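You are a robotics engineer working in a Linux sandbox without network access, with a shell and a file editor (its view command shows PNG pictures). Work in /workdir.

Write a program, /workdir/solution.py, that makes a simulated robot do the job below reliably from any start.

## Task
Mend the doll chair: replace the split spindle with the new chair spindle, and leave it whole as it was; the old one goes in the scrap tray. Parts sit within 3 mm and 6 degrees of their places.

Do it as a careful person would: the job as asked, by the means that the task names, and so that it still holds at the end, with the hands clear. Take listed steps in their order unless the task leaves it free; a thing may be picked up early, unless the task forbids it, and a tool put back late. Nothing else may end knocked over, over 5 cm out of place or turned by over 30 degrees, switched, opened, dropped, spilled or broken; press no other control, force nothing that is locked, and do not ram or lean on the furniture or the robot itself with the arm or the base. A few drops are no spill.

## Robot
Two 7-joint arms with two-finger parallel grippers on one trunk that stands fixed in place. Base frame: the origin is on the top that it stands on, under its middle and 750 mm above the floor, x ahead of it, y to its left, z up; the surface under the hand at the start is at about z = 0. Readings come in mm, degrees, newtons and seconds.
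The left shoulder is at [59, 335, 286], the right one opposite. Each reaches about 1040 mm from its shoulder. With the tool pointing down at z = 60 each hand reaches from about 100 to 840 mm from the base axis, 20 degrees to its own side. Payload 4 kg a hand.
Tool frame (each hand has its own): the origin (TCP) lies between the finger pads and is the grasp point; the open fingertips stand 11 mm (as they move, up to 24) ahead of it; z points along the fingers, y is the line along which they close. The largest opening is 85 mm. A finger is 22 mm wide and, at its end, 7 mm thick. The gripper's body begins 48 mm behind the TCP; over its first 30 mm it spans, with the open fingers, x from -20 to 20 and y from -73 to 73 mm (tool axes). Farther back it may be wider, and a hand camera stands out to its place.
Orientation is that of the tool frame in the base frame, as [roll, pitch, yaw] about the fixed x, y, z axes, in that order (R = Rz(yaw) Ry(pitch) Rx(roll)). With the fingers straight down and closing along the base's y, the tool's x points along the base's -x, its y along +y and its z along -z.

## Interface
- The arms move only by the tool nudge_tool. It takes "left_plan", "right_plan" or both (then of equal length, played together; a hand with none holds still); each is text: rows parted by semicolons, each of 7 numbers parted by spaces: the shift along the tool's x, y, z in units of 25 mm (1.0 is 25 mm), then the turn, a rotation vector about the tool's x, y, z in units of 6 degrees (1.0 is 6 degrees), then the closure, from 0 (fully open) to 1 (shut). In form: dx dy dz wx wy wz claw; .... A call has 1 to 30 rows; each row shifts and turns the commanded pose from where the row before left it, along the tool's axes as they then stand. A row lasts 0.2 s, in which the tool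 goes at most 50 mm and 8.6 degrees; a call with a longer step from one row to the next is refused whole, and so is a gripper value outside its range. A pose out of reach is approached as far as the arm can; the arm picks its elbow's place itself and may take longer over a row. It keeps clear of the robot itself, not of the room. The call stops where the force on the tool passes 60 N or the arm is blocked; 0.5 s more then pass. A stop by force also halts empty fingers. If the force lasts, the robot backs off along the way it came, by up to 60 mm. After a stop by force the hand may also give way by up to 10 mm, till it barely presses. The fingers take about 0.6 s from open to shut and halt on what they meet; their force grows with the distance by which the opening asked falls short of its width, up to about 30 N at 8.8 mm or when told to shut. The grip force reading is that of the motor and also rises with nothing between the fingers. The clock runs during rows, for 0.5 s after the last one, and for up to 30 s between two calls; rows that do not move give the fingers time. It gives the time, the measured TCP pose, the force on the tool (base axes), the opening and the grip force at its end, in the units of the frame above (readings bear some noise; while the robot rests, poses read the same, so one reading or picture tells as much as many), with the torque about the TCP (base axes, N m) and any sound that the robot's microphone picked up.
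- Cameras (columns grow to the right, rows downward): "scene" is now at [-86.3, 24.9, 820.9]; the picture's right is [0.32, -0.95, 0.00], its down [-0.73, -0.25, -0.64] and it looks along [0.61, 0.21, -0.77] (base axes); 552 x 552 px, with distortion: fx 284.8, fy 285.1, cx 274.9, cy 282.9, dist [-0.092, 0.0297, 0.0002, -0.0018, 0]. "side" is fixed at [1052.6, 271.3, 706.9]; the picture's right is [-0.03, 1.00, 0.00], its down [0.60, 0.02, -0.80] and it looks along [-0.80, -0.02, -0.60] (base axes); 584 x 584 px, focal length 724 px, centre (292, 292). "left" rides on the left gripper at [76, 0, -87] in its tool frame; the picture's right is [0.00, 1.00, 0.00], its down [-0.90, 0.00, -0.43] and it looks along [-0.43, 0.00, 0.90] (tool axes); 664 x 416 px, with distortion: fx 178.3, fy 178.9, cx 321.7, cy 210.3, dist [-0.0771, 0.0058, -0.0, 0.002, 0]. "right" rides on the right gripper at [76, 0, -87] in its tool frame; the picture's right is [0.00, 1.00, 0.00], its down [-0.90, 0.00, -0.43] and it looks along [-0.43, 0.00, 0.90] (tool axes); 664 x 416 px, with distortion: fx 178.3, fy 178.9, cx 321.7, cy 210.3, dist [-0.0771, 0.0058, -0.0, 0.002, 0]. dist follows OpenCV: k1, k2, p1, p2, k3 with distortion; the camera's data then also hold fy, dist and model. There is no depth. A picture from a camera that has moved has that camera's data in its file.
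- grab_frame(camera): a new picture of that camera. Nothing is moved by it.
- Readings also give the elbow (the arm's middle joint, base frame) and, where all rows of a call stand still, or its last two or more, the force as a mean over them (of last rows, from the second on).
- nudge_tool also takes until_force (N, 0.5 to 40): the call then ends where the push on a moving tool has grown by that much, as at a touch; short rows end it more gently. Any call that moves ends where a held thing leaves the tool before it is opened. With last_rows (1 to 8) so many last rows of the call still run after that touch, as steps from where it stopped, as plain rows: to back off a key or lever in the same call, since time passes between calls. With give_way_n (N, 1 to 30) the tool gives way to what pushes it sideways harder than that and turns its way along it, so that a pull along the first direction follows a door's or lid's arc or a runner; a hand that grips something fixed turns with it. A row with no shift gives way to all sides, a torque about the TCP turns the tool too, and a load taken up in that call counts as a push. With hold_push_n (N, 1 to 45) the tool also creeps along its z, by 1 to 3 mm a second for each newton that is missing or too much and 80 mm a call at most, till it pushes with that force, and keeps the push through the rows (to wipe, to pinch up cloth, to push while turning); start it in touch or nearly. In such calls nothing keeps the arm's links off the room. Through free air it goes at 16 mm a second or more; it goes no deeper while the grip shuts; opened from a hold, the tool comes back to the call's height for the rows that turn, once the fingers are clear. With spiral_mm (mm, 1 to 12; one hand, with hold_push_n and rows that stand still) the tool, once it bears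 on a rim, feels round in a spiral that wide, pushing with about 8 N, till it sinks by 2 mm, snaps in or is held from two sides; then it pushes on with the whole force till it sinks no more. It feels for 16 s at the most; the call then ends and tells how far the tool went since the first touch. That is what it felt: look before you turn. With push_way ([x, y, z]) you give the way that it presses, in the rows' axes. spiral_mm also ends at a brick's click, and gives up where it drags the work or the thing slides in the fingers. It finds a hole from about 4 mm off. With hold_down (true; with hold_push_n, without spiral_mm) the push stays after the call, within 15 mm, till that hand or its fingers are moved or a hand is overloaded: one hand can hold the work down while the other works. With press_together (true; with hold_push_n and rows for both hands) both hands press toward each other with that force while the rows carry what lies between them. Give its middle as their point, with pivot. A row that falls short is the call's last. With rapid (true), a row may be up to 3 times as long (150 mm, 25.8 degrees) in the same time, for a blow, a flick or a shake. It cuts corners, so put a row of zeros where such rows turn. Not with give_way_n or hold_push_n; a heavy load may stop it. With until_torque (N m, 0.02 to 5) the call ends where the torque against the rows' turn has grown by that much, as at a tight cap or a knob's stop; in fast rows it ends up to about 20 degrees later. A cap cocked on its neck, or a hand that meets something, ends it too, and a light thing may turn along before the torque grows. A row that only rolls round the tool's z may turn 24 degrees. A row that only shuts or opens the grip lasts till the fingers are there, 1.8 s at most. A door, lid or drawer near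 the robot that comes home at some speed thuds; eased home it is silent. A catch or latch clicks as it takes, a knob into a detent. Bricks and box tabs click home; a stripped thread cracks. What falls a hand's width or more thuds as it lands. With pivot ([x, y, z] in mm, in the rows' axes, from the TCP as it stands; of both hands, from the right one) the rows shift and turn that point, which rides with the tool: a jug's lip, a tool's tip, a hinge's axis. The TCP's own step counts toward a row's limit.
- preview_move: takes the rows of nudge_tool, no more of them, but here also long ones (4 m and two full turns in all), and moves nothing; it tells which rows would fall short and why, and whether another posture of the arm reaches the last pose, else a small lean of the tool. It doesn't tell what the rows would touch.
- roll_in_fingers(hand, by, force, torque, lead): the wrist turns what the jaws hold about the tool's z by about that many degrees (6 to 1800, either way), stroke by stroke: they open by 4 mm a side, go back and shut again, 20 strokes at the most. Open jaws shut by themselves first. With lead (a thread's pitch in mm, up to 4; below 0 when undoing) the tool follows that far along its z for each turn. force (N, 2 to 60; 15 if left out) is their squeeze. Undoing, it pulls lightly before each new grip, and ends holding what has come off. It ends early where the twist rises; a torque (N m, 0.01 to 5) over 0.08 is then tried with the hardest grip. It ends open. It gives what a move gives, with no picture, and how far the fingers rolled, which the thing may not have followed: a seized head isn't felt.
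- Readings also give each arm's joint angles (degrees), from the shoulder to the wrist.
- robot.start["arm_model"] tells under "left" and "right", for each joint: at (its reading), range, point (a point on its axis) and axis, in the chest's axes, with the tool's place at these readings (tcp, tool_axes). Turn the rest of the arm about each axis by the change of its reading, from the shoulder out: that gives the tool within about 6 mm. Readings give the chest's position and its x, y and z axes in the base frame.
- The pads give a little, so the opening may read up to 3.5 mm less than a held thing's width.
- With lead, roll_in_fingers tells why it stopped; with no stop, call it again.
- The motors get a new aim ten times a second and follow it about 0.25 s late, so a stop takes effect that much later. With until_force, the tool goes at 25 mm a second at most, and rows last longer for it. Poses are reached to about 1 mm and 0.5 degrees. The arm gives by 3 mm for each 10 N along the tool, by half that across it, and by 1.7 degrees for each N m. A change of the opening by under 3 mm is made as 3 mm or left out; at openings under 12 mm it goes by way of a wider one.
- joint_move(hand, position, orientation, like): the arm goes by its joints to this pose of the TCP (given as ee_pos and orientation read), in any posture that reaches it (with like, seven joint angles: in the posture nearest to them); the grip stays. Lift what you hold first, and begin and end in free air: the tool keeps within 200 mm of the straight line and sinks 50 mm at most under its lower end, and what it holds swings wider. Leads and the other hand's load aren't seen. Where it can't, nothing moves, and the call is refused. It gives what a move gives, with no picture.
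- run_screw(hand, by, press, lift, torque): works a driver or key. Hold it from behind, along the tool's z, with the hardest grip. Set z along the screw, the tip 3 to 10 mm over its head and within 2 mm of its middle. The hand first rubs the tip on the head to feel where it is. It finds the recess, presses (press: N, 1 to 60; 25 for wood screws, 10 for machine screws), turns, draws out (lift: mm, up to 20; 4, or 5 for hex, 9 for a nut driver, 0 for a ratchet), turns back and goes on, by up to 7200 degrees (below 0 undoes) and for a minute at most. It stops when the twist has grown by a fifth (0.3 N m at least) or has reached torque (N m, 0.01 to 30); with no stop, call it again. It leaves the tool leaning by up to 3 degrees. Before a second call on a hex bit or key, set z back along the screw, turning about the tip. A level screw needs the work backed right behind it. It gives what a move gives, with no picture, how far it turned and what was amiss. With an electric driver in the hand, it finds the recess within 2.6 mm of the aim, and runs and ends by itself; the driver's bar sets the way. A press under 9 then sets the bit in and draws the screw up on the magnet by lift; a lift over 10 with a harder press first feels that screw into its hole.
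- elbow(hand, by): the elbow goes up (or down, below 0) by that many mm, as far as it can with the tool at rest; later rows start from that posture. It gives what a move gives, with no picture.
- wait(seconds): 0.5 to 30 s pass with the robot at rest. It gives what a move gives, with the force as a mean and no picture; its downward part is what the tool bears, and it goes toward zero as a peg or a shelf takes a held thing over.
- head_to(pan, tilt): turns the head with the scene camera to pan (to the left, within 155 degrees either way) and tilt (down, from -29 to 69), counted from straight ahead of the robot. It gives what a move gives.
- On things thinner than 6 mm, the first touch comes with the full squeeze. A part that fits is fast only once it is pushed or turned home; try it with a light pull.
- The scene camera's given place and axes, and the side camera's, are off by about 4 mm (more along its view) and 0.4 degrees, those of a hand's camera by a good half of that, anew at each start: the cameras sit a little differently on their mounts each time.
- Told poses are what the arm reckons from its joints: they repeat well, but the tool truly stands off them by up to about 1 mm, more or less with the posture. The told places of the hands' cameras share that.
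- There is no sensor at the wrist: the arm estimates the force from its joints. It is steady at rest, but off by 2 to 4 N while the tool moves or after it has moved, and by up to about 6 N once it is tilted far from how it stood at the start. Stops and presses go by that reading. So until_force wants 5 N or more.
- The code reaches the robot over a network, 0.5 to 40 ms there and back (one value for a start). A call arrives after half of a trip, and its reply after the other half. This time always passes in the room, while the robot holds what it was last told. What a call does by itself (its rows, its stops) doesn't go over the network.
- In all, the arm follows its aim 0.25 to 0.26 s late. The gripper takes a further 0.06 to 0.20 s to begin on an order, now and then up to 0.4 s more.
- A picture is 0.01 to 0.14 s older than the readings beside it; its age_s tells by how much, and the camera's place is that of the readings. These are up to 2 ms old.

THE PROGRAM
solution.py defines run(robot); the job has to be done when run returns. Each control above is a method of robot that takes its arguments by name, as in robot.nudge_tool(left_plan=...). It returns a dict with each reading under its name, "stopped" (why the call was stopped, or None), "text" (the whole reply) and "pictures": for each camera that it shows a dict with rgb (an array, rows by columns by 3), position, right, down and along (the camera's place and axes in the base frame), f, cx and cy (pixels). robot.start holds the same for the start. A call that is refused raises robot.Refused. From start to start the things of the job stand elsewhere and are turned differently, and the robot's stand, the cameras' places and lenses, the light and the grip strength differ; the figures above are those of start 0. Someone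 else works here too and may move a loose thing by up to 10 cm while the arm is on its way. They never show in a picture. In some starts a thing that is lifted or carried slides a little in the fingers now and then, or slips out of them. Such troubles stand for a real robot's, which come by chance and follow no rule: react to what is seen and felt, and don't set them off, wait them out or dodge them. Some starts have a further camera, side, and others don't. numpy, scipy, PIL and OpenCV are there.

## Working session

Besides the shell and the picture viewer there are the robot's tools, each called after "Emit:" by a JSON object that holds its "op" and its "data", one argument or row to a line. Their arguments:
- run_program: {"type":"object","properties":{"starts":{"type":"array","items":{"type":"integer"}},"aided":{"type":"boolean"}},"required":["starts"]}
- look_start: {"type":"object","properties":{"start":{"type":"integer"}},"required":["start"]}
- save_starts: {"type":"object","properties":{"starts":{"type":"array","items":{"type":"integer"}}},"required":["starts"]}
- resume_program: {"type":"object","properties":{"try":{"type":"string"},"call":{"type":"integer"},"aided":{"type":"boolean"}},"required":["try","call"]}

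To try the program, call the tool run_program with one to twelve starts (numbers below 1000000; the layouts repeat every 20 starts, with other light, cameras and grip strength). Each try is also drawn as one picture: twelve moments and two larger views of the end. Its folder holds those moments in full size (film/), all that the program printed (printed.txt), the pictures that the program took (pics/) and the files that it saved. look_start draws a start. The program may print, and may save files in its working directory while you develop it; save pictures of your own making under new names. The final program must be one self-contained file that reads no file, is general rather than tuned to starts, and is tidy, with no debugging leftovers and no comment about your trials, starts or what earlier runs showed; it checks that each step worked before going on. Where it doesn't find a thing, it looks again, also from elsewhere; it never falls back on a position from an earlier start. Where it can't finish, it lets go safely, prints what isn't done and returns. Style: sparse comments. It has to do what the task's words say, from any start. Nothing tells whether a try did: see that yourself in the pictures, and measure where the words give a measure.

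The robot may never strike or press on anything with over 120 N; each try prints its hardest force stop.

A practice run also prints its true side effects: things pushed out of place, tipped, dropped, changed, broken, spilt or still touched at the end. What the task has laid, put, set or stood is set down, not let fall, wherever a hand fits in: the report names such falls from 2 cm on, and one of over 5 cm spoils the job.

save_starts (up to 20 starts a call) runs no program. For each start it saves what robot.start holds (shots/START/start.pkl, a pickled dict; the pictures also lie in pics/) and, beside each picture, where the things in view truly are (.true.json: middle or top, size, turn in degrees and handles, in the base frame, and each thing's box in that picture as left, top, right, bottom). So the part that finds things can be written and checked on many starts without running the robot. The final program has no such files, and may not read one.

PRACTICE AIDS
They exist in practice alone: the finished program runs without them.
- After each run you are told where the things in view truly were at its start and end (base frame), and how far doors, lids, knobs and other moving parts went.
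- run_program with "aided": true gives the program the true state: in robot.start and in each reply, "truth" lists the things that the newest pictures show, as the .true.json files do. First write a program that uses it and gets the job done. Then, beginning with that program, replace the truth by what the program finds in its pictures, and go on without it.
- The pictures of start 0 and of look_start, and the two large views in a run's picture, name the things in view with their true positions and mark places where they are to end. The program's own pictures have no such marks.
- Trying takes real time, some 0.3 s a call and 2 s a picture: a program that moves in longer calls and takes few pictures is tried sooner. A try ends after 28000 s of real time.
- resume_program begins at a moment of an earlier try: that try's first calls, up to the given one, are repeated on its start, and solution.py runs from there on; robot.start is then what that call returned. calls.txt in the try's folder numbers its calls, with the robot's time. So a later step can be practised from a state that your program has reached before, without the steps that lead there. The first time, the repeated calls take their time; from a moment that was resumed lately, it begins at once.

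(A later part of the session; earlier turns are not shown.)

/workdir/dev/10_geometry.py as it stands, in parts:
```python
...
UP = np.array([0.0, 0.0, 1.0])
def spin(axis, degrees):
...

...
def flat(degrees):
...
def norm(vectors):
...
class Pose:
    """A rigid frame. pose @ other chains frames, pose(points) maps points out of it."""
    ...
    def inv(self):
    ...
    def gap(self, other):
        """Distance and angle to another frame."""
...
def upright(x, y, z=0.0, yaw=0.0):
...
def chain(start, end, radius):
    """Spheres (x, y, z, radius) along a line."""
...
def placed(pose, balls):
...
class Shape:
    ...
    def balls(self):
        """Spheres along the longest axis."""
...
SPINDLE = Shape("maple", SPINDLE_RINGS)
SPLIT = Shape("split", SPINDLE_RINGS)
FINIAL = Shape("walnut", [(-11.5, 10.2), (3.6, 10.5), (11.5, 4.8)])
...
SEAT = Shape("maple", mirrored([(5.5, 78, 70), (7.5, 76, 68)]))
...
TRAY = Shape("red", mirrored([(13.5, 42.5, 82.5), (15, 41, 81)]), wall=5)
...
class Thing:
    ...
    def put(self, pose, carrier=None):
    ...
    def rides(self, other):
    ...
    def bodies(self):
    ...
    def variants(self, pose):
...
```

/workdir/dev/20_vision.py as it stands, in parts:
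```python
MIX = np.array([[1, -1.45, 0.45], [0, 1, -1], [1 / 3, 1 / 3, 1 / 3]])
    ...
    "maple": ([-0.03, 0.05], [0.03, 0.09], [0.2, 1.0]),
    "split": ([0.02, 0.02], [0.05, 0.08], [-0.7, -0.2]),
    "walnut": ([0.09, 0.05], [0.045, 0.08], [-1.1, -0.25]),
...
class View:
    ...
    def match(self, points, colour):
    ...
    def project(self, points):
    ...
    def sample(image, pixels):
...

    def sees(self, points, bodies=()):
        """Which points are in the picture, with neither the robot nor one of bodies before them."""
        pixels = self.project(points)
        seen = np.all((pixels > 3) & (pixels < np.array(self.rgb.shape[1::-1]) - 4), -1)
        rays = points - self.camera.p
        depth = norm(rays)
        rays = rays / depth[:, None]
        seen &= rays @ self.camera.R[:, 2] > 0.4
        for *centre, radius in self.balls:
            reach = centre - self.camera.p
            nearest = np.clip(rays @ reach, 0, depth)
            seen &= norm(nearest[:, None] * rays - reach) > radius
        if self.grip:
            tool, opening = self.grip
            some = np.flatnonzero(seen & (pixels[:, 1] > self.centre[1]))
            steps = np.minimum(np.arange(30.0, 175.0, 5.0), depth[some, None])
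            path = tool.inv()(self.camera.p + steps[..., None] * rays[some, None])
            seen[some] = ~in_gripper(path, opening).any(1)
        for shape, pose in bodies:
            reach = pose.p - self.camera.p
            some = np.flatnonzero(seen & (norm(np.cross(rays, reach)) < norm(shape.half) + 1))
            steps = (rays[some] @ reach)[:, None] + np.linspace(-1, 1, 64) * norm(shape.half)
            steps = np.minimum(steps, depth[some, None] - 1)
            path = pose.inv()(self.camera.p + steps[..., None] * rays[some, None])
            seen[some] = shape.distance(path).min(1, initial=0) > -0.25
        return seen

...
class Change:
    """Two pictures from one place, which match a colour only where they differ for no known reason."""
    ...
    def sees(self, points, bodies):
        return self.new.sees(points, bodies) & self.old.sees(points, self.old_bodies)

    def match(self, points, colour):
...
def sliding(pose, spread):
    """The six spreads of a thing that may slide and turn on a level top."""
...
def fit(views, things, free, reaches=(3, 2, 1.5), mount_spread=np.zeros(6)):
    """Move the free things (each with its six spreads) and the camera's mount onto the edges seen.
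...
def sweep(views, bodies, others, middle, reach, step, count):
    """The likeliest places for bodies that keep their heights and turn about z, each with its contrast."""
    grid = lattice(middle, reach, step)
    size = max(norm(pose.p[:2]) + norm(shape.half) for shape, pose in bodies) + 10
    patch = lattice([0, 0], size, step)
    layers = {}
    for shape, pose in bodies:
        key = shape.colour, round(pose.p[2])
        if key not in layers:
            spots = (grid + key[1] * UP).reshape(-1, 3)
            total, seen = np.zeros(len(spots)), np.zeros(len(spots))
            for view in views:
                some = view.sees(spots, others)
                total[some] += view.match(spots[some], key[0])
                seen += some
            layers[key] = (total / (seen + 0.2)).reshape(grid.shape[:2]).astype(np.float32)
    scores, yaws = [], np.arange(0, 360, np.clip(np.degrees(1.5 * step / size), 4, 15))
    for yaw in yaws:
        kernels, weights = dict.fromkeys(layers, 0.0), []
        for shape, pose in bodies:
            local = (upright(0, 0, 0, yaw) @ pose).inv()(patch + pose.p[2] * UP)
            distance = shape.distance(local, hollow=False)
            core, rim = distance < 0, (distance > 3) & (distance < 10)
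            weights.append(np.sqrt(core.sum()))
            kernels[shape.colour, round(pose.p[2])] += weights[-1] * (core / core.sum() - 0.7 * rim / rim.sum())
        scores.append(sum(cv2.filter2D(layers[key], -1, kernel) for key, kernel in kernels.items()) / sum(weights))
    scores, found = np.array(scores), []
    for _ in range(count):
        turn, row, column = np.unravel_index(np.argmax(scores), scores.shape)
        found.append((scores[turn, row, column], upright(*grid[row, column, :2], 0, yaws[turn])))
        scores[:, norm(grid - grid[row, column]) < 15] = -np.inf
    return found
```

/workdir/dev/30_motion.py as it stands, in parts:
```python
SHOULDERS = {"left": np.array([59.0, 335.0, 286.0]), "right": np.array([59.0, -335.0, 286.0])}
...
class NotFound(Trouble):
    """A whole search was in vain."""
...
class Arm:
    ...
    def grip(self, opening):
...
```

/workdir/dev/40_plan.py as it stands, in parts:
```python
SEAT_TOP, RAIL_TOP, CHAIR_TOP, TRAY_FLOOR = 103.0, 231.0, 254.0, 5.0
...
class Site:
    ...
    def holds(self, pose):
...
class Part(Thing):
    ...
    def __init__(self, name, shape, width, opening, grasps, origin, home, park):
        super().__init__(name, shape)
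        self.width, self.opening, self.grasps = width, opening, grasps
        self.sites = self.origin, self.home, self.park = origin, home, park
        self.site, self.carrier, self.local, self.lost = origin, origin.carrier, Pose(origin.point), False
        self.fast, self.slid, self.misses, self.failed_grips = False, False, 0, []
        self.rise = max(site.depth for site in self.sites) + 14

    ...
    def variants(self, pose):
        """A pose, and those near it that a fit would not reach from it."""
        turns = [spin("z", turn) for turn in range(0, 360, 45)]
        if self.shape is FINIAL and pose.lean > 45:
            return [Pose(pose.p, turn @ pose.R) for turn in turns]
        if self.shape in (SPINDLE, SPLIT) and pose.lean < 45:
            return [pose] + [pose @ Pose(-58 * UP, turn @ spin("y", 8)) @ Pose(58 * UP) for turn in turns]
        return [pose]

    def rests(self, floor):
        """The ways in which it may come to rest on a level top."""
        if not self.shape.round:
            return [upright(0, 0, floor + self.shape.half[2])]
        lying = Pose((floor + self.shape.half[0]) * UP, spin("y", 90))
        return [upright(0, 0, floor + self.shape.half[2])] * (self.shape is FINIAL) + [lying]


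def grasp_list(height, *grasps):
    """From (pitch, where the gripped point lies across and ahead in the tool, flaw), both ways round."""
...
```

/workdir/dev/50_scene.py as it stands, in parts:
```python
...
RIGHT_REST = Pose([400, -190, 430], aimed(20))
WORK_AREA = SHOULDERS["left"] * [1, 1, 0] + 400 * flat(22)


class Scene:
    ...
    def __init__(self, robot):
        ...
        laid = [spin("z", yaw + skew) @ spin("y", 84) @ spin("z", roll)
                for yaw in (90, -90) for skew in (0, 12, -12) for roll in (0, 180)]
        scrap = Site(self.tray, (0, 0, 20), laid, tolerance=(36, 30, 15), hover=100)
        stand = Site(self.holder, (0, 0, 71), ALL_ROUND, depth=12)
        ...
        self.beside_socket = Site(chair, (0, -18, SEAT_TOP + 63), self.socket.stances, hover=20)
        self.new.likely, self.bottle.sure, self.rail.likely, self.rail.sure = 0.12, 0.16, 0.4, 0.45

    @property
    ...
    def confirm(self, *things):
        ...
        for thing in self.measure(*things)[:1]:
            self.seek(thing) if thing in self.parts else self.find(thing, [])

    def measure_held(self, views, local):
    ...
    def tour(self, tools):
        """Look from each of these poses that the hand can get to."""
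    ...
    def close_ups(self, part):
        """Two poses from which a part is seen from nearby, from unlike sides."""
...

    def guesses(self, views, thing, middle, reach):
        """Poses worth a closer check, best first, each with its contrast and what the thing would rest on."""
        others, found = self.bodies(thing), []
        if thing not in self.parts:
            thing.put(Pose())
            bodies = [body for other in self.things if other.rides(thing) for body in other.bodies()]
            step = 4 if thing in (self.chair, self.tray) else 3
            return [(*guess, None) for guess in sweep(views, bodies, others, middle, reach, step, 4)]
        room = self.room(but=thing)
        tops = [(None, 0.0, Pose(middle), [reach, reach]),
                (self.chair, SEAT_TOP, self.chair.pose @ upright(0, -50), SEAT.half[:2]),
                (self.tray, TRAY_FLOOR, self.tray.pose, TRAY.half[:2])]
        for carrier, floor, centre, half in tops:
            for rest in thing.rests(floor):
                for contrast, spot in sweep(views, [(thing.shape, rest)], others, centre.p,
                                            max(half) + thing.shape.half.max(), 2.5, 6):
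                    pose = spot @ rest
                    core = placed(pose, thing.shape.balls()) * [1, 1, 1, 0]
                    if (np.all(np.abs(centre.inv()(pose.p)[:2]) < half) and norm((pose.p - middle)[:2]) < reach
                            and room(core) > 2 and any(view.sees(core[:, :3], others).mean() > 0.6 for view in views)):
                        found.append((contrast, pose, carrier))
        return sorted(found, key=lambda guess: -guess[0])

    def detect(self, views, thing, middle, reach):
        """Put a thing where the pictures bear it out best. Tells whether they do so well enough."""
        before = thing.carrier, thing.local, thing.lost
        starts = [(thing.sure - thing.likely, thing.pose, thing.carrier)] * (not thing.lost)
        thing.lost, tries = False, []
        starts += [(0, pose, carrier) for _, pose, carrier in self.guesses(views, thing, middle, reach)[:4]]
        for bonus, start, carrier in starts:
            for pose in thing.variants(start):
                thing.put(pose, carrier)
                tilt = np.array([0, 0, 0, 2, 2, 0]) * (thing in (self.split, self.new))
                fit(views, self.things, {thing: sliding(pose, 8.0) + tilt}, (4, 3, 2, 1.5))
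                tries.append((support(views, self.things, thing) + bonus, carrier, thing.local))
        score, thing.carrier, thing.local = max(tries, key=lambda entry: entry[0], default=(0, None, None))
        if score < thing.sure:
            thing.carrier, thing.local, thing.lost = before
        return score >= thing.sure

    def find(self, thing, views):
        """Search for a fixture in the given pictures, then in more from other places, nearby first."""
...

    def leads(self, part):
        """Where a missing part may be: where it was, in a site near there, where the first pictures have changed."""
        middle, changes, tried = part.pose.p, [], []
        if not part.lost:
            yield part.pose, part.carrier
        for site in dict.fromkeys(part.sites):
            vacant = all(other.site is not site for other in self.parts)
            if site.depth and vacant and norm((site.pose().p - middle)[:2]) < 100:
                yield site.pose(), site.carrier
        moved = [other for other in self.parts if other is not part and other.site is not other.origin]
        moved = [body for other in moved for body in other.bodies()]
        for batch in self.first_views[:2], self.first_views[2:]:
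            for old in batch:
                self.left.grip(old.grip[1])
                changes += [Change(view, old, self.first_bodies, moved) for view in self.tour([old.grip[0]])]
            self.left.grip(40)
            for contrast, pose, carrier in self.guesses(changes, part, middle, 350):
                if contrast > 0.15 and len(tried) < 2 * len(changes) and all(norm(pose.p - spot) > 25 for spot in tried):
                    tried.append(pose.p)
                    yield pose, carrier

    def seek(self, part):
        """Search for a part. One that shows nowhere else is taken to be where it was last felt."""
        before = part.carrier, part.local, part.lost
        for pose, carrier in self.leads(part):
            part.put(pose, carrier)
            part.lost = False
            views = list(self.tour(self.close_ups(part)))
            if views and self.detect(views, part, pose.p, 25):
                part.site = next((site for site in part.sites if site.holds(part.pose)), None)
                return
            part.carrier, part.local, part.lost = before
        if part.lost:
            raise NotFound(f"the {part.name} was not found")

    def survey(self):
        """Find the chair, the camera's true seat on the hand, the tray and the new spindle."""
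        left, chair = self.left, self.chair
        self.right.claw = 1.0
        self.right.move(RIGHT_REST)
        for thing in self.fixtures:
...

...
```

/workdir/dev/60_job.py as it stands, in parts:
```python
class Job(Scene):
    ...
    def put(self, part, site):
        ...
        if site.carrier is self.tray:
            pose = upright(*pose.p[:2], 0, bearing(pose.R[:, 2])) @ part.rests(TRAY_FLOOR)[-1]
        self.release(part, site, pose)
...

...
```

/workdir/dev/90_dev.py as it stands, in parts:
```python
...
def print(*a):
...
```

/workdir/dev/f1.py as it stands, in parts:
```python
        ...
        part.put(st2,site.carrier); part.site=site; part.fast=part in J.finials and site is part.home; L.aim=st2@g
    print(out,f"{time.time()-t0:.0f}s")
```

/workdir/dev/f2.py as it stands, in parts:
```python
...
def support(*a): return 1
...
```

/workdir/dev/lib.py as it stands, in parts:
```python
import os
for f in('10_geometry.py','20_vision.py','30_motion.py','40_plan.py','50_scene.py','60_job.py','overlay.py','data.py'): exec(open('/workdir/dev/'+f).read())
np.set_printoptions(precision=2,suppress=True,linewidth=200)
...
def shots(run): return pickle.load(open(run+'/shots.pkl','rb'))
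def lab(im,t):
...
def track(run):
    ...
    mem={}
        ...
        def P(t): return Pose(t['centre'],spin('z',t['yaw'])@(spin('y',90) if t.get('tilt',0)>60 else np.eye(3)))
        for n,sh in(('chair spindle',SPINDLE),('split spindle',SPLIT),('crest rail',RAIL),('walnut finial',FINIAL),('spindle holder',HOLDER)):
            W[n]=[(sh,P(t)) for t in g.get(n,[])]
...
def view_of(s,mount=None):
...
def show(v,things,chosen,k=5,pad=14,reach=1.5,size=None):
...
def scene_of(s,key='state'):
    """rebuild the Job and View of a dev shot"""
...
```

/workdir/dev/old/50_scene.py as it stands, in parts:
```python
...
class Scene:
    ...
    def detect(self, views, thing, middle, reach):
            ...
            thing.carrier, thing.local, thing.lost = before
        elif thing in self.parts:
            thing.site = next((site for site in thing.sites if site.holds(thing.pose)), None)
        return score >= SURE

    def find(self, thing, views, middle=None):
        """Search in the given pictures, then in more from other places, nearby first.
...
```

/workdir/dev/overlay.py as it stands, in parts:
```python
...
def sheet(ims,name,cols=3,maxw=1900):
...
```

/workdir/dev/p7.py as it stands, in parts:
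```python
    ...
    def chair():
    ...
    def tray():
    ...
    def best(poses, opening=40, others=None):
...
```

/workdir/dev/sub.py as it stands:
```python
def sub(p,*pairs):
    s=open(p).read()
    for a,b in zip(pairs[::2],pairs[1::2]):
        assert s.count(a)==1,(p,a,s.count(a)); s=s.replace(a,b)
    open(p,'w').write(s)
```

View /workdir/pics/d2a.png

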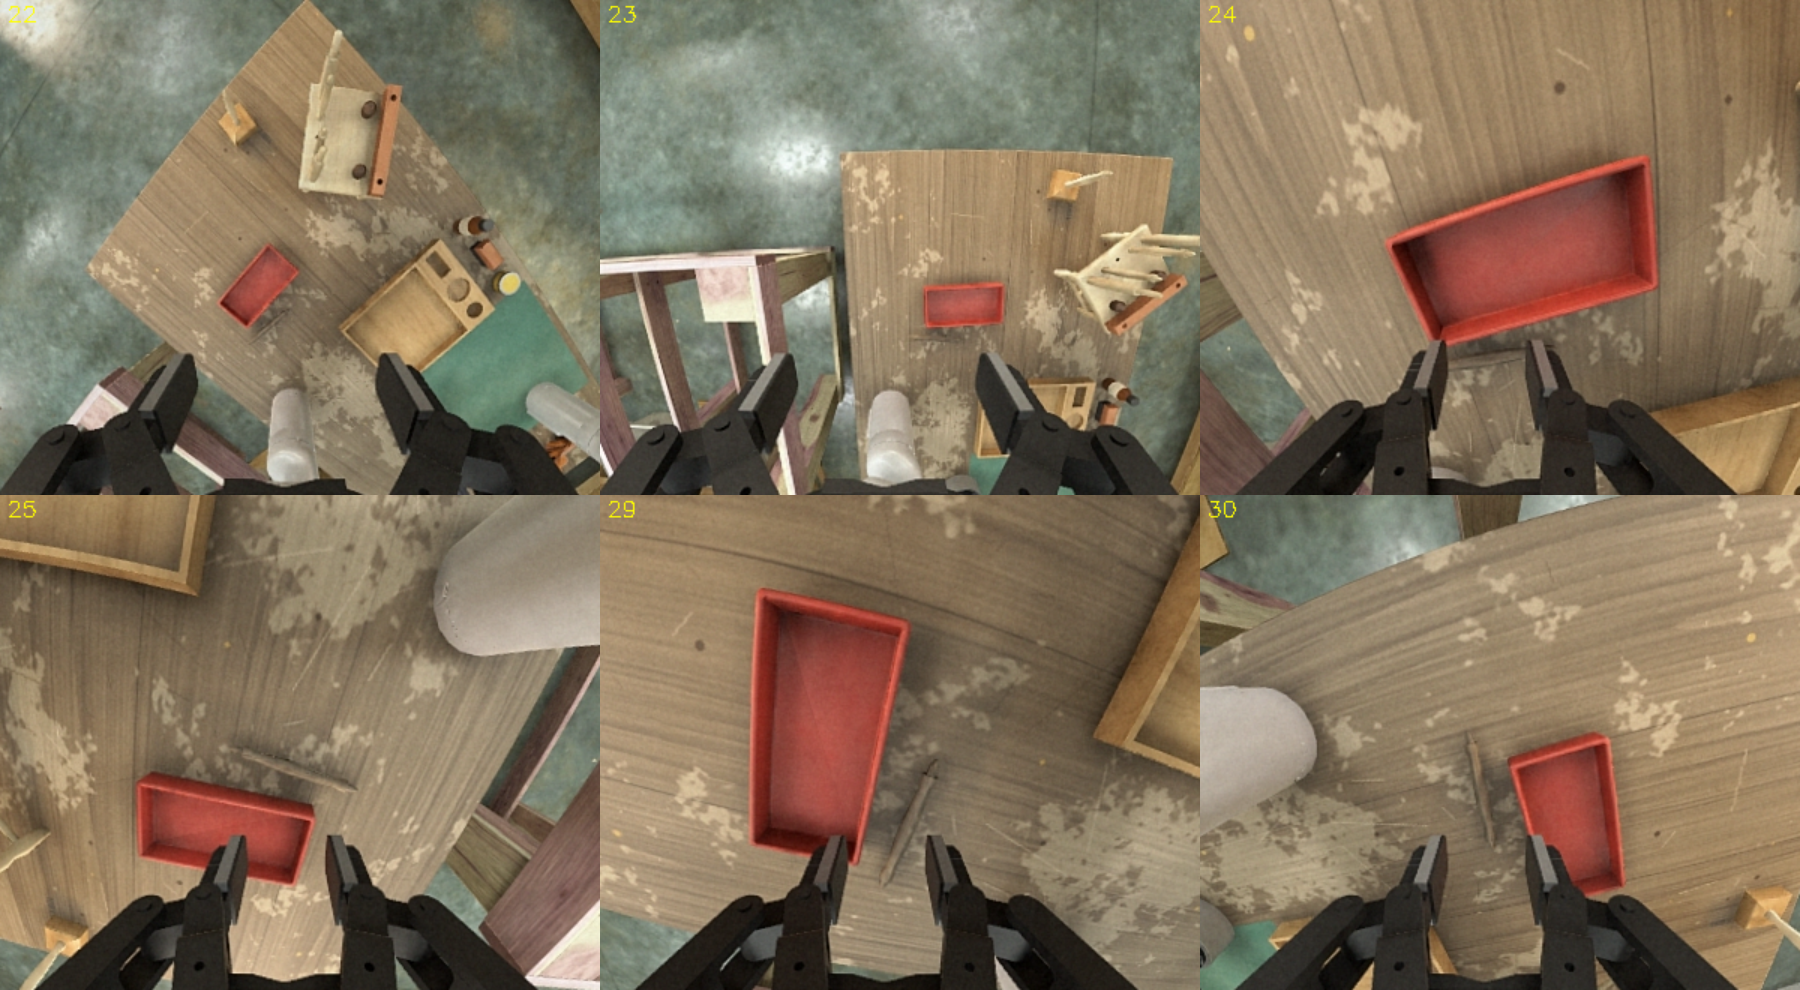

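View /workdir/pics/d2.png

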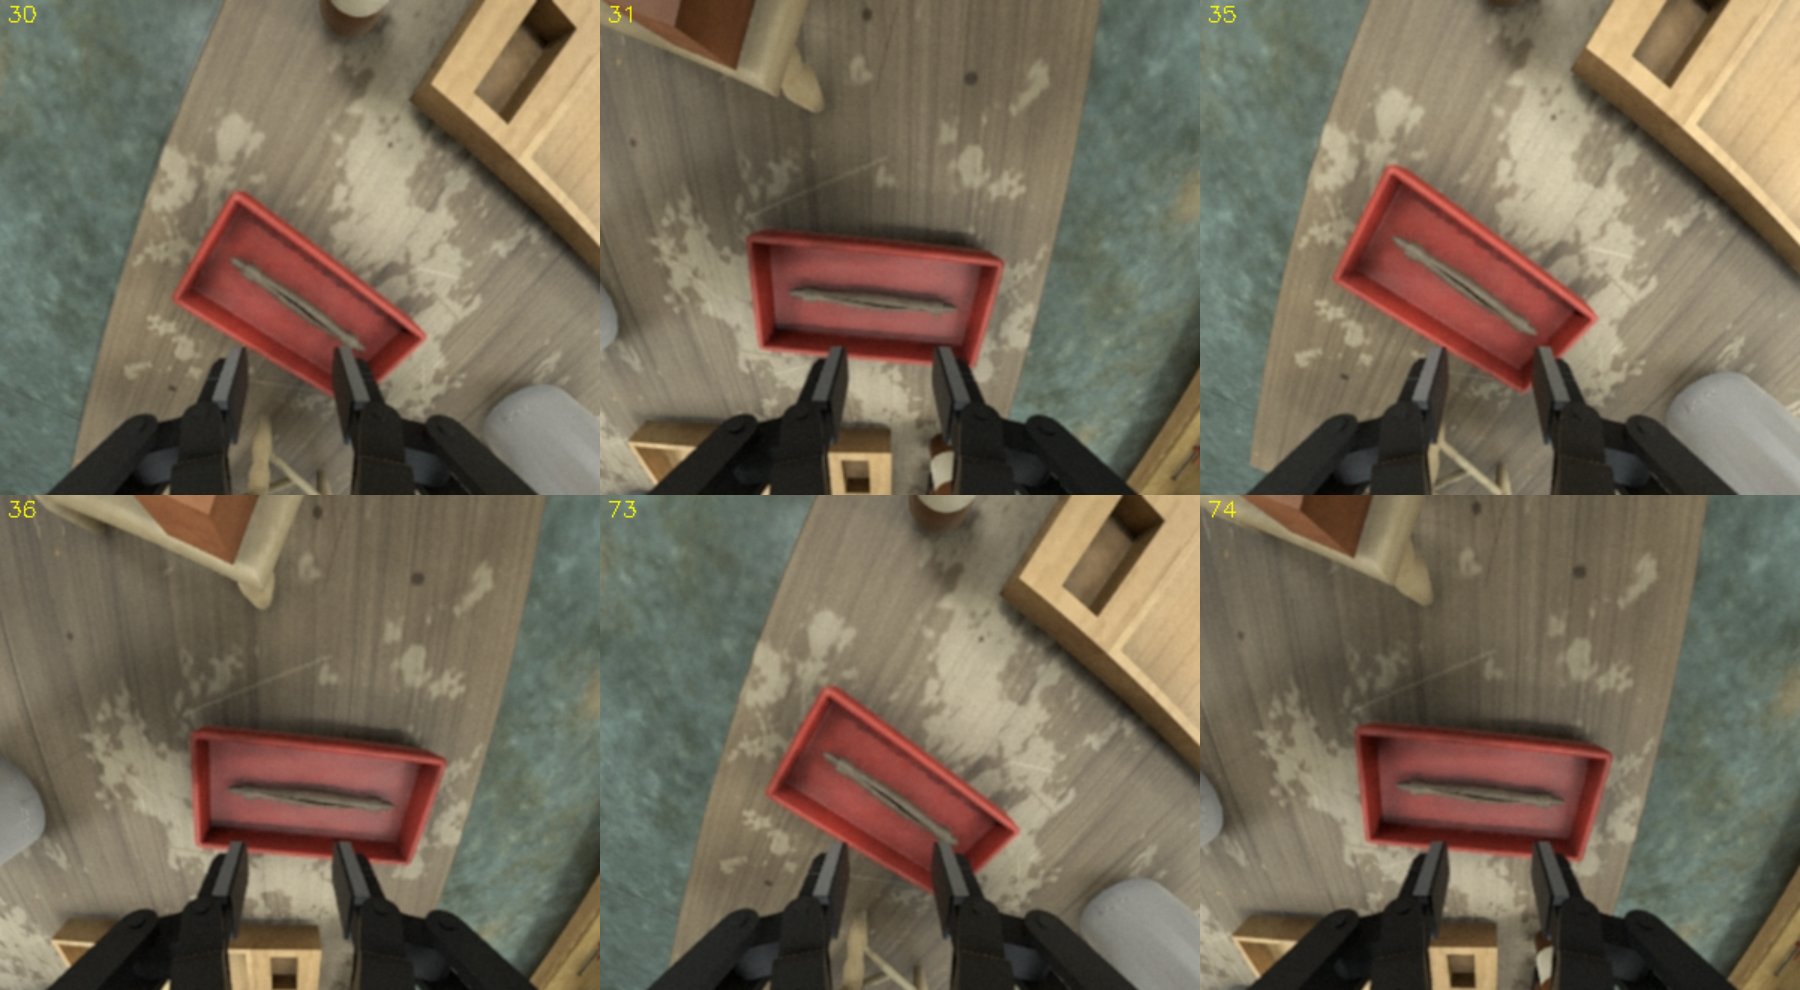

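```bash
cd /workdir/dev; export OMP_NUM_THREADS=1; cat > g1.py <<'E'
# colour of lying split spindle
exec(open('lib.py').read())
for run in sorted(glob.glob('/workdir/runs/02[3-6]_*')):
    S=shots(run); out=[]
    for k,s in enumerate(S):
        T=[t for t in s['truth'] if t['name']=='split spindle' and t.get('tilt',0)>80 and t['centre'][2]<14]
        if not T: continue
        j,v,E=scene_of(s); t=T[0]
        if j.held is j.split or norm(v.camera.p-t['centre'])>330: continue
        j.split.lost=False; best=None
        for yaw in range(0,180,4):
            P=upright(*t['centre'],yaw)@Pose(R=spin('y',90)); j.split.put(P)
            sp=support([v],j.things,j.split)
            if best is None or sp>best[0]: best=sp,P
        P=best[1]; j.split.put(P); fit([v],j.things,{j.split:sliding(P,2.)},(2,1.5)); sp=support([v],j.things,j.split); P=j.split.pose
        pts=P([[0,0,z] for z in range(-45,46,3)])+0*UP
        pts=pts[v.sees(pts,j.bodies(j.split))]
        if len(pts)<10: continue
        c=(v.sample(v.tone,v.project(pts))-v.table)@MIX.T
        out.append(f'{k}:z{t["centre"][2]:.0f} s{sp:.2f} {np.median(c,0).round(2)}')
        if len(out)>=2: break
    print(run[-11:],*out)
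E
python3 g1.py
```

```text
023_start24 28:z12 s0.35 [ 0.05  0.01 -0.35] 29:z12 s0.25 [ 0.04 -0.05 -0.17]
023_start28 23:z12 s0.14 [ 0.03 -0.03 -0.35] 34:z12 s0.16 [ 0.04 -0.04 -0.29]
023_start37 23:z12 s0.37 [ 0.01 -0.05 -0.05] 25:z12 s0.14 [ 0.05 -0.04 -0.25]
023_start38 23:z12 s0.33 [ 0.03  0.   -0.5 ] 34:z12 s0.28 [ 0.05 -0.02 -0.32]
023_start39 23:z12 s0.41 [ 0.02 -0.03 -0.28] 24:z12 s0.34 [ 0.03 -0.04 -0.38]
023_start40 25:z12 s0.35 [ 0.02 -0.04 -0.13] 26:z12 s0.25 [ 0.05 -0.03 -0.28]
024_start37 23:z12 s0.34 [ 0.02 -0.03 -0.15] 25:z12 s0.16 [ 0.05 -0.04 -0.23]
024_start41 23:z12 s0.27 [ 0.01 -0.1   0.1 ] 24:z12 s0.24 [ 0.01 -0.01 -0.19]
024_start42 23:z12 s0.23 [ 0.02 -0.02 -0.25]
024_start43
024_start44 24:z12 s0.42 [ 0.02 -0.01 -0.12] 25:z12 s0.31 [ 0.04 -0.04 -0.18]
024_start45 23:z12 s0.48 [ 0.03 -0.   -0.43]
024_start46 23:z12 s0.40 [ 0.03  0.   -0.33]
024_start47 23:z12 s0.40 [ 0.02 -0.03 -0.46]
025_start43
025_start48
025_start49 40:z12 s0.39 [ 0.01 -0.06 -0.09] 41:z12 s0.22 [ 0.05 -0.02 -0.38]
025_start50 36:z12 s0.37 [ 0.02 -0.02 -0.18]
026_start43 24:z12 s0.31 [ 0.02 -0.01 -0.36] 25:z12 s0.33 [ 0.03 -0.01 -0.21]
026_start48 24:z12 s0.35 [ 0.03 -0.01 -0.38] 25:z12 s0.31 [ 0.03 -0.04 -0.13]
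026_start51 24:z7 s0.30 [ 0.02 -0.04 -0.31] 25:z7 s0.18 [ 0.   -0.02 -0.11]
026_start52 30:z12 s0.26 [ 0.02 -0.   -0.24] 31:z12 s0.23 [ 0.02 -0.01 -0.19]
```

```bash
cd /workdir/dev; export OMP_NUM_THREADS=1; cat > g2.py <<'E'
exec(open('lib.py').read())
import sys
ims=[]
for run,k in [('026_start52',30),('026_start52',31),('026_start51',25),('026_start51',29),('023_start28',23),('023_start37',25)]:
    s=shots('/workdir/runs/'+run)[k]
    t=[t for t in s['truth'] if t['name']=='split spindle'][0]
    j,v,E=scene_of(s); j.split.lost=False; best=None
    for yaw in range(0,180,2):
        P=upright(*t['centre'],yaw)@Pose(R=spin('y',90)); j.split.put(P)
        sp=support([v],j.things,j.split)
        if best is None or sp>best[0]: best=sp,P
    P=best[1]; j.split.put(P); fit([v],j.things,{j.split:sliding(P,2.)},(2,1.5))
    ims.append(lab(show(v,j.things,[j.split],size=480),f'{run} {k} {support([v],j.things,j.split):.2f}'))
sheet(ims,'a.png',3)
E
python3 g2.py
```

```text
(no output)
```

View /workdir/pics/a.png

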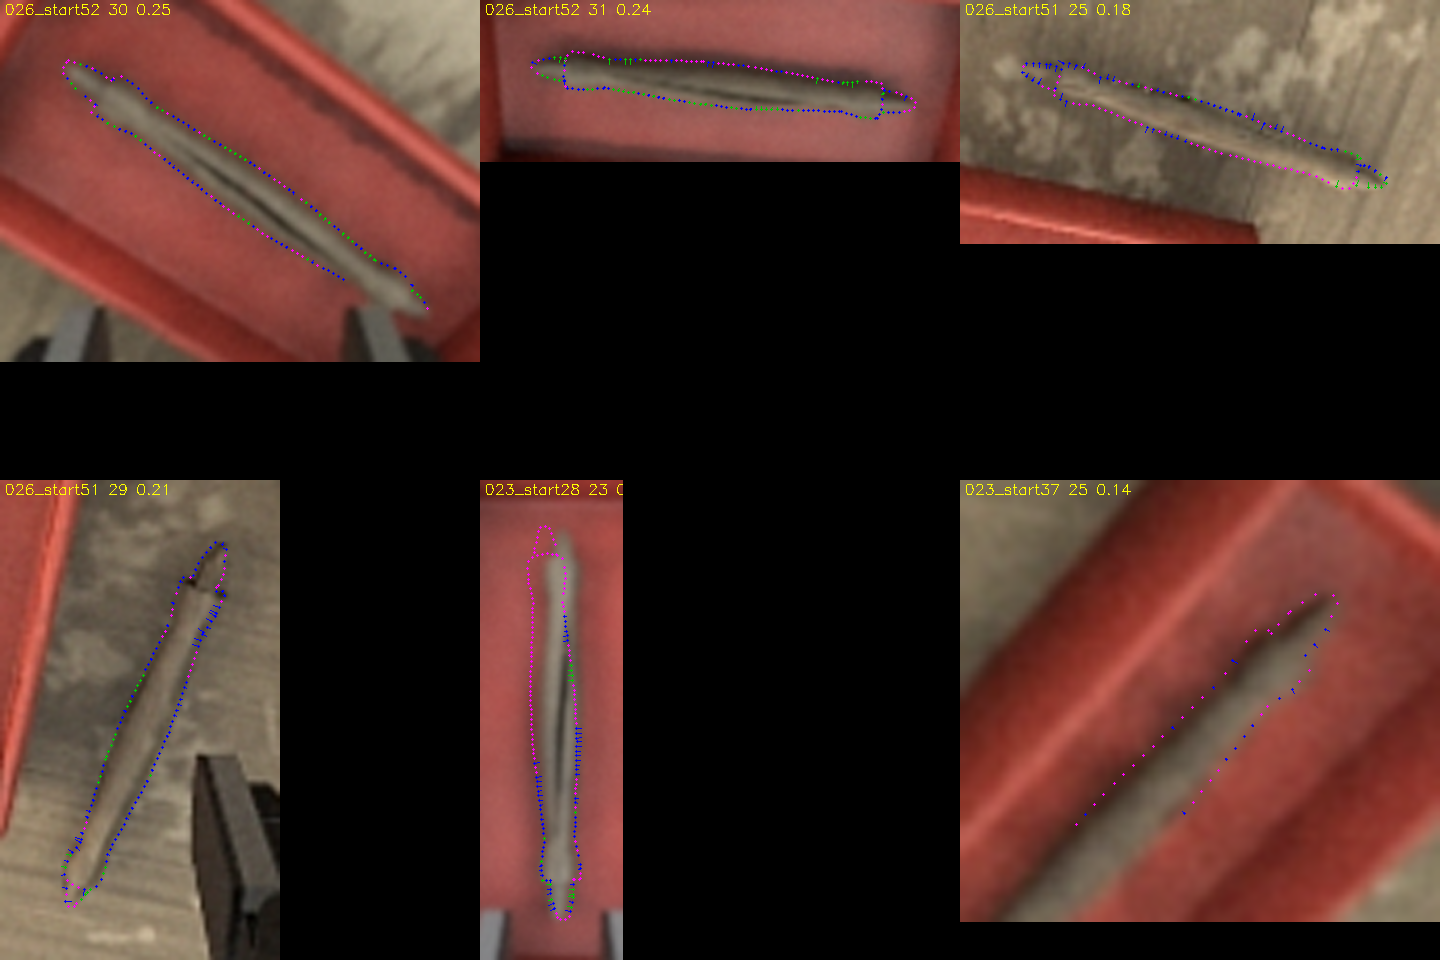

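```bash
cd /workdir/dev; cp [1-6]0_*.py old/ 2>/dev/null; cat > /tmp/e.py <<'E'
import sys; sys.path.insert(0,'/workdir/dev')
from sub import sub
sub('20_vision.py',
'''    def sees(self, points, bodies=()):
        """Which points are in the picture, with neither the robot nor one of bodies before them."""''',
'''    def sees(self, points, bodies=(), margin=-0.25):
        """Which points are in the picture, with neither the robot nor one of bodies before them."""''',
'''(norm(np.cross(rays, reach)) < norm(shape.half) + 1))''','''(norm(np.cross(rays, reach)) < norm(shape.half) + margin + 1))''',
'''.min(1, initial=0) > -0.25''','''.min(1, initial=np.inf) > margin''',
'''        return self.new.sees(points, bodies) & self.old.sees(points, self.old_bodies)
''','''        return (self.new.sees(points, bodies) & self.old.sees(points, self.old_bodies)
                & self.new.sees(points, self.moved, margin=5))
''',
'''    layers = {}
    for shape, pose in bodies:
        key = shape.colour, round(pose.p[2])
        if key not in layers:
            spots = (grid + key[1] * UP).reshape(-1, 3)
            total, seen = np.zeros(len(spots)), np.zeros(len(spots))
            for view in views:
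                some = view.sees(spots, others)
                total[some] += view.match(spots[some], key[0])
                seen += some
            layers[key] = (total / (seen + 0.2)).reshape(grid.shape[:2]).astype(np.float32)
''','''    cuts = [(shape, pose, round(pose(along * UP)[2])) for shape, pose in bodies
            for along in ((-40, 0, 40) if 45 < pose.lean < 85 else [0])]
    layers = {}
    for colour, height in {(shape.colour, height) for shape, _, height in cuts}:
        spots = (grid + height * UP).reshape(-1, 3)
        total, seen = np.zeros(len(spots)), np.zeros(len(spots))
        for view in views:
            some = view.sees(spots, others)
            total[some] += view.match(spots[some], colour)
            seen += some
        layers[colour, height] = (total / (seen + 0.2)).reshape(grid.shape[:2]).astype(np.float32)
''',
'''        for shape, pose in bodies:
            local = (upright(0, 0, 0, yaw) @ pose).inv()(patch + pose.p[2] * UP)
''','''        for shape, pose, height in cuts:
            local = (upright(0, 0, 0, yaw) @ pose).inv()(patch + height * UP)
''',
'''kernels[shape.colour, round(pose.p[2])] +=''','''kernels[shape.colour, height] +=''',
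'''"split": ([0.02, 0.02], [0.05, 0.08], [-0.7, -0.2]),''','''"split": ([0.03, 0.0], [0.05, 0.08], [-0.7, -0.15]),''')
sub('40_plan.py',
'''        if self.shape in (SPINDLE, SPLIT) and pose.lean < 45:
            return [pose] + [pose @ Pose(-58 * UP, turn @ spin("y", 8)) @ Pose(58 * UP) for turn in turns]
        return [pose]
''','''        if self.slim and pose.lean < 45:
            return [pose] + [pose @ Pose(-58 * UP, turn @ spin("y", 8)) @ Pose(58 * UP) for turn in turns]
        return [pose @ Pose(along * UP) for along in (range(-18, 19, 6) if self.slim else [0])]
''',
'''        lying = Pose((floor + self.shape.half[0]) * UP, spin("y", 90))
        return [upright(0, 0, floor + self.shape.half[2])] * (self.shape is FINIAL) + [lying]
''','''        lying = Pose((floor + self.shape.half[0]) * UP, spin("y", 90))
        if self.slim:
            return [lying] + [Pose((floor + 2 + 1.1 * prop) * UP, spin("y", 90 - prop)) for prop in (13, 24)]
        return [lying, upright(0, 0, floor + self.shape.half[2])]
''',
'''        self.rise = max(''','''        self.slim = shape in (SPINDLE, SPLIT)
        self.rise = max(''')
sub('60_job.py','part.rests(TRAY_FLOOR)[-1]','part.rests(TRAY_FLOOR)[0]')
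E
python3 /tmp/e.py; cat > g3.py <<'E'
# leads offline
exec(open('lib.py').read())
import sys,time
def first(S,mount):
    V=[]
    for s in S[:5]:
        v=view_of(s,mount); v.table=s['table']; V.append(v)
    return V
def changes_of(run,ks,name):
    S=shots('/workdir/runs/'+run); j,v,E=scene_of(S[ks[0]]); part=getattr(j,name)
    j0,_,_=scene_of(S[5]); old=first(S,j.mount); ob=j0.bodies()
    moved=[o for o in j.parts if o is not part and o.site is not o.origin]
    mb=[b for o in moved for b in o.bodies()]+[(o.shape,o.origin.pose()) for o in moved+[part]]
    C=[]
    for k in ks:
        _,v,_=scene_of(S[k]); o=min(old,key=lambda o:o.grip[0].gap(v.grip[0])[0]+o.grip[0].gap(v.grip[0])[1])
        if o.grip[0].gap(v.grip[0])[0]<3: C.append(Change(v,o,ob,mb))
    return j,part,C,S
if __name__=='__main__':
  for run in ('026_start43','026_start48','026_start51','026_start52'):
    S=shots('/workdir/runs/'+run)
    for name in 'split','new':
        ks=[k for k,s in enumerate(S) if s['tag']=='seek '+name+' spindle'][:14]
        if not ks: continue
        j,part,C,S=changes_of(run,ks,name); C=C[:5]
        T=[(t['centre'],t.get('tilt')) for k in ks for t in S[k]['truth'] if t['name']==('split spindle' if name=='split' else 'chair spindle') and t['centre'][2]<150][:1]
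        for n in sorted({min(2,len(C)),len(C)}-{0}):
            t0=time.time(); G=j.guesses(C[:n],part,part.pose.p,350); tried=[]
            for c,p,_ in G:
                if all(norm(p.p-q.p)>50 for _,q in tried): tried.append((c,p))
            print(run,name,n,T,*[f'{c:.2f}{p.p.round()}{p.lean:.0f}' for c,p in tried[:4]],f'{time.time()-t0:.0f}s')
E
export OMP_NUM_THREADS=1; python3 g3.py
```

```text
026_start43 split 2 [([441.0, 128.0, 12.0], 90)] 0.26[565. 303. 131.]66 0.24[441. 128.  12.]90 0.23[507. 300. 131.]66 0.16[401. 151.  33.]66 37s
026_start43 new 2 [([421.0, 467.0, 17.0], 78)] 0.58[421. 468.  16.]77 0.25[515. 303. 131.]66 0.21[567. 323. 131.]66 0.18[456. 143.  12.]90 35s
026_start43 new 5 [([421.0, 467.0, 17.0], 78)] 0.61[421. 468.  16.]77 0.28[557. 313. 131.]66 0.21[507. 318. 131.]66 0.18[459. 141.  12.]90 84s
026_start48 split 2 [([569.0, 131.0, 12.0], 90)] 0.25[536. 378. 131.]66 0.23[567. 129.  12.]90 0.19[494. 328. 131.]66 35s
026_start51 split 2 [([263.0, 380.0, 7.0], 90)] 0.30[272. 381.   7.]90 31s
026_start51 split 5 [([263.0, 380.0, 7.0], 90)] 0.37[277. 376.   7.]90 81s
026_start52 split 2 [([335.0, 337.0, 12.0], 90)] 0.28[303. 513. 131.]66 0.23[323. 563. 131.]66 0.19[346. 336.  12.]90 0.14[269. 639.  28.]66 35s
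026_start52 split 5 [([335.0, 337.0, 12.0], 90)] 0.35[313. 545. 131.]66 0.29[334. 336.  12.]90 0.27[295. 498. 119.]77 0.18[284. 351.  33.]66 90s
026_start52 new 2 [([159.0, 652.0, 7.0], 90)] 0.51[151. 655.   7.]90 0.23[106. 685.  16.]77 0.13[291. 344.  33.]66 39s
```

```bash
cd /workdir/dev; cat > /tmp/e.py <<'E'
import sys; sys.path.insert(0,'/workdir/dev')
from sub import sub
s=open('50_scene.py').read()
a=s.index('    def guesses('); b=s.index('    def find(')
s=s[:a]+'''    def guesses(self, views, thing, middle, reach):
        """Poses worth a closer check, best first, each with its contrast and what the thing would rest on."""
        others, found = self.bodies(thing), []
        if thing not in self.parts:
            thing.put(Pose())
            bodies = [body for other in self.things if other.rides(thing) for body in other.bodies()]
            step = 4 if thing in (self.chair, self.tray) else 3
            return [(*guess, None) for guess in sweep(views, bodies, others, middle, reach, step, 4)]
        room = self.room(but=thing)
        tops = [(None, 0.0, Pose(middle), [reach, reach]),
                (self.chair, SEAT_TOP, self.chair.pose @ upright(0, -50), SEAT.half[:2]),
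                (self.tray, TRAY_FLOOR, self.tray.pose, TRAY.half[:2])]
        for carrier, floor, centre, half in tops:
            for rest in thing.rests(floor):
                odds = 0.7 if 5 < rest.lean < 85 else 1.0
                for contrast, spot in sweep(views, [(thing.shape, rest)], others, centre.p,
                                            max(half) + thing.shape.half.max(), 2.5, 6):
                    pose = spot @ rest
                    core = placed(pose, thing.shape.balls()) * [1, 1, 1, 0]
                    inside = np.all(np.abs(centre.inv()(pose.p)[:2]) < half) and norm((pose.p - middle)[:2]) < reach
                    if inside and room(core) > 0 and any(view.sees(core[:, :3], others).mean() > 0.6 for view in views):
                        found.append((odds * contrast, pose, carrier))
        return sorted(found, key=lambda guess: -guess[0])

    def best_fit(self, views, thing, middle, reach):
        """The support, carrier and pose of a thing's best match in the pictures. Its last pose has a head start."""
        before = thing.carrier, thing.local, thing.lost
        starts = [(thing.sure - thing.likely, thing.pose, thing.carrier)] * (not thing.lost)
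        thing.lost, tries = False, [(0.0, *before[:2])]
        starts += [(0.0, pose, carrier) for _, pose, carrier in self.guesses(views, thing, middle, reach)[:4]]
        slim, room = thing in (self.split, self.new), self.room(but=thing)
        for bonus, start, carrier in starts:
            for pose in thing.variants(start):
                thing.put(pose, carrier)
                spread = np.hypot(sliding(pose, 8.0), slim * np.array([2, 2, 0, 2, 2, 0]))
                fit(views, self.things, {thing: spread}, (4, 3, 2, 1.5))
                if not slim or room(placed(thing.pose, chain(-30 * UP, 30 * UP, 4))) > 0:
                    tries.append((support(views, self.things, thing) + bonus, carrier, thing.local))
        thing.carrier, thing.local, thing.lost = before
        return max(tries, key=lambda entry: entry[0])

    def detect(self, views, thing, middle, reach):
        """Put a thing where the pictures bear it out best, if they do so well enough."""
        score, *place = self.best_fit(views, thing, middle, reach)
        if score >= thing.sure:
            thing.carrier, thing.local, thing.lost = *place, False
        return score >= thing.sure

'''+s[b:]
a=s.index('    def leads('); b=s.index('    def survey(')
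s=s[:a]+'''    def leads(self, part):
        """Where a missing part may be: where it was, in a site near there, where the first pictures have changed."""
        middle, changes, tried = part.pose.p, [], []
        if not part.lost:
            yield part.pose, part.carrier
        for site in dict.fromkeys(part.sites):
            vacant = all(other.site is not site for other in self.parts)
            if site.depth and vacant and norm((site.pose().p - middle)[:2]) < 100:
                yield site.pose(), site.carrier
        moved = [other for other in self.parts if other.site is not other.origin]
        moved = ([(other.shape, other.origin.pose()) for other in moved]
                 + [(other.shape, other.pose) for other in moved if other is not part])
        for batch in self.first_views[:2], self.first_views[2:]:
            for old in batch:
                self.left.grip(old.grip[1])
                changes += [Change(view, old, self.first_bodies, moved) for view in self.tour([old.grip[0]])]
            self.left.grip(40)
            for contrast, pose, carrier in self.guesses(changes, part, middle, 350):
                if contrast > 0.15 and len(tried) <= len(changes) and all(norm(pose.p - spot) > 45 for spot in tried):
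                    tried.append(pose.p)
                    yield pose, carrier

    def seek(self, part):
        """Search for a part. One that shows nowhere else is taken to be where it was last felt."""
        before = part.carrier, part.local, part.lost
        found = [(part.sure if part.lost else part.sure + CLEARLY, *before)]
        for count, (pose, carrier) in enumerate(self.leads(part)):
            part.put(pose, carrier)
            part.lost = False
            views = list(self.tour(self.close_ups(part)))
            score, *place = self.best_fit(views, part, pose.p, 25) if views else (0.0, *before[:2])
            score -= 0.03 * sum(norm(failed.p - pose.p) < 80 for failed in part.failed_grips)
            part.carrier, part.local, part.lost = before
            found.append((score + CLEARLY * (count == 0 and not part.lost), *place, False))
            if found[-1][0] > part.sure + CLEARLY:
                break
        _, part.carrier, part.local, part.lost = max(found, key=lambda entry: entry[0])
        if part.lost:
            raise NotFound(f"the {part.name} was not found")
        part.site = next((site for site in part.sites if site.holds(part.pose)), None)

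'''+s[b:]
open('50_scene.py','w').write(s)
sub('50_scene.py','''WORK_AREA = SHOULDERS["left"] * [1, 1, 0] + 400 * flat(22)
''','''WORK_AREA = SHOULDERS["left"] * [1, 1, 0] + 400 * flat(22)
CLEARLY = 0.1  # this much more support than is needed ends a search at once
''',
'''        self.new.likely, self.bottle.sure, self.rail.likely, self.rail.sure = 0.12, 0.16, 0.4, 0.45
''','''        self.new.likely, self.split.likely, self.split.sure = 0.12, 0.12, 0.18
        self.rail.likely, self.rail.sure, self.bottle.sure = 0.4, 0.45, 0.16
''',
'''            self.seek(thing) if thing in self.parts else self.find(thing, [])
''','''            if thing in self.parts:
                self.seek(thing)
            else:
                self.find(thing, [])
''')
E
python3 /tmp/e.py; cat > g4.py <<'E'
# close-up scores offline
exec(open('lib.py').read())
import sys,time
for run in ('026_start43','026_start48','026_start51','026_start52'):
    S=shots('/workdir/runs/'+run); n=0; seen=[]
    for k,s in enumerate(S[:-1]):
        if not s['tag'].startswith('seek') or S[k+1]['tag']!=s['tag']: continue
        j,v,E=scene_of(s); j2,v2,E2=scene_of(S[k+1]); name=s['tag'].split()[1]; part=getattr(j,name); p2=getattr(j2,name)
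        if part.lost or p2.lost or norm(part.pose.p-p2.pose.p)>.1 or any(norm(part.pose.p-q)<8 for q in seen): continue
        seen.append(part.pose.p)
        T=[np.array(t['centre']) for q in S[k:k+2] for t in q['truth'] if t['name']==('split spindle' if name=='split' else 'chair spindle')]
        t0=time.time(); lead=part.pose.p; part.lost=True
        j.left.readings=s['readings']
        part.lost=False; bonus=part.sure-part.likely
        sc,c,l=j.best_fit([v,v2],part,lead,25); part.carrier,part.local=c,l
        e=min((t-part.pose.p for t in T),key=norm) if T else None
        print(run,k,name,lead.round(),f'score {sc:.2f} sup {support([v,v2],j.things,part):.2f}',part.pose.p.round(),round(part.pose.lean),'e',e,f'{time.time()-t0:.0f}s')
E
export OMP_NUM_THREADS=1; python3 g4.py
```

```text
026_start43 24 split [441. 126.  12.] score 0.40 sup 0.34 [441. 128.  12.] 90 e [ 0.45  0.36 -0.34] 6s
026_start43 28 new [534. 383. 154.] score 0.27 sup 0.11 [537. 377. 154.] 8 e [27.04  7.89  0.42] 10s
026_start43 32 new [448. 447.   7.] score 0.60 sup 0.60 [421. 467.  17.] 78 e [-0.2   0.44 -0.24] 7s
026_start43 34 new [456. 141.  12.] score 0.18 sup 0.02 [438. 150.  12.] 90 e [ 66.3  230.73 142.07] 5s
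026_start43 39 new [530. 313. 110.] score 0.27 sup 0.11 [516. 318. 110.] 90 e [-12.4   63.21  44.37] 8s
026_start48 24 split [567. 129.  12.] score 0.44 sup 0.38 [569. 131.  11.] 90 e [-0.13  0.42  1.09] 6s
026_start48 28 new [624. 483.  71.] score 0.19 sup 0.03 [629. 488.  71.] 8 e [-104.99  125.77  -63.58] 5s
026_start48 30 new [459. 407. 154.] score 0.29 sup 0.29 [460. 437. 110.] 90 e [14.25 -4.58 44.35] 9s
026_start48 33 new [450. 405. 153.] score 0.35 sup 0.19 [456. 405. 153.] 8 e [-13.48 -23.51   0.74] 10s
026_start51 24 split [272. 379.   7.] score 0.24 sup 0.18 [262. 388.   7.] 89 e [ 0.66 -8.26 -0.35] 6s
026_start51 29 split [257. 401.   7.] score 0.24 sup 0.18 [267. 385.   7.] 90 e [-3.89 -4.8   0.07] 4s
026_start51 31 split [294. 349.   7.] score 0.18 sup 0.12 [301. 340.   7.] 90 e [-37.84  40.15  -0.47] 5s
026_start51 46 split [264. 386.   7.] score 0.25 sup 0.19 [276. 373.   9.] 89 e [-12.67   6.52  -2.47] 6s
026_start51 48 split [287. 364.   7.] score 0.21 sup 0.15 [297. 350.   7.] 90 e [-34.25  29.58   0.2 ] 6s
026_start51 50 split [242. 409.   7.] score 0.20 sup 0.14 [243. 407.   6.] 90 e [ 19.69 -26.68   0.82] 5s
026_start52 24 split [159. 572.   7.] score 0.13 sup 0.07 [169. 590.   7.] 90 e [ 166.08 -253.11    5.18] 6s
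026_start52 26 split [176. 607.   7.] score 0.13 sup 0.07 [184. 626.   8.] 90 e [ 150.55 -288.55    4.28] 6s
026_start52 28 split [144. 542.   7.] score 0.12 sup 0.06 [149. 552.   8.] 90 e [ 185.89 -214.58    4.38] 6s
026_start52 30 split [346. 336.  12.] score 0.35 sup 0.29 [334. 337.  12.] 90 e [0.72 0.3  0.09] 6s
026_start52 35 split [319. 339.  12.] score 0.34 sup 0.28 [336. 338.  13.] 90 e [-0.58 -0.57 -0.97] 7s
026_start52 37 split [295. 495. 110.] score 0.00 sup 0.05 [295. 495. 110.] 90 e [  39.86 -158.3   -98.  ] 7s
026_start52 56 split [171. 597.   7.] score 0.12 sup 0.06 [168. 588.   7.] 90 e [ 166.81 -250.61    5.36] 7s
026_start52 77 new [ 26. 545.  71.] score 0.20 sup 0.04 [ 24. 537.  70.] 8 e [134.81 115.46 -63.33] 4s
026_start52 81 new [143. 661.   7.] score 0.73 sup 0.57 [158. 652.   8.] 90 e [ 0.61 -0.34 -0.99] 7s
```

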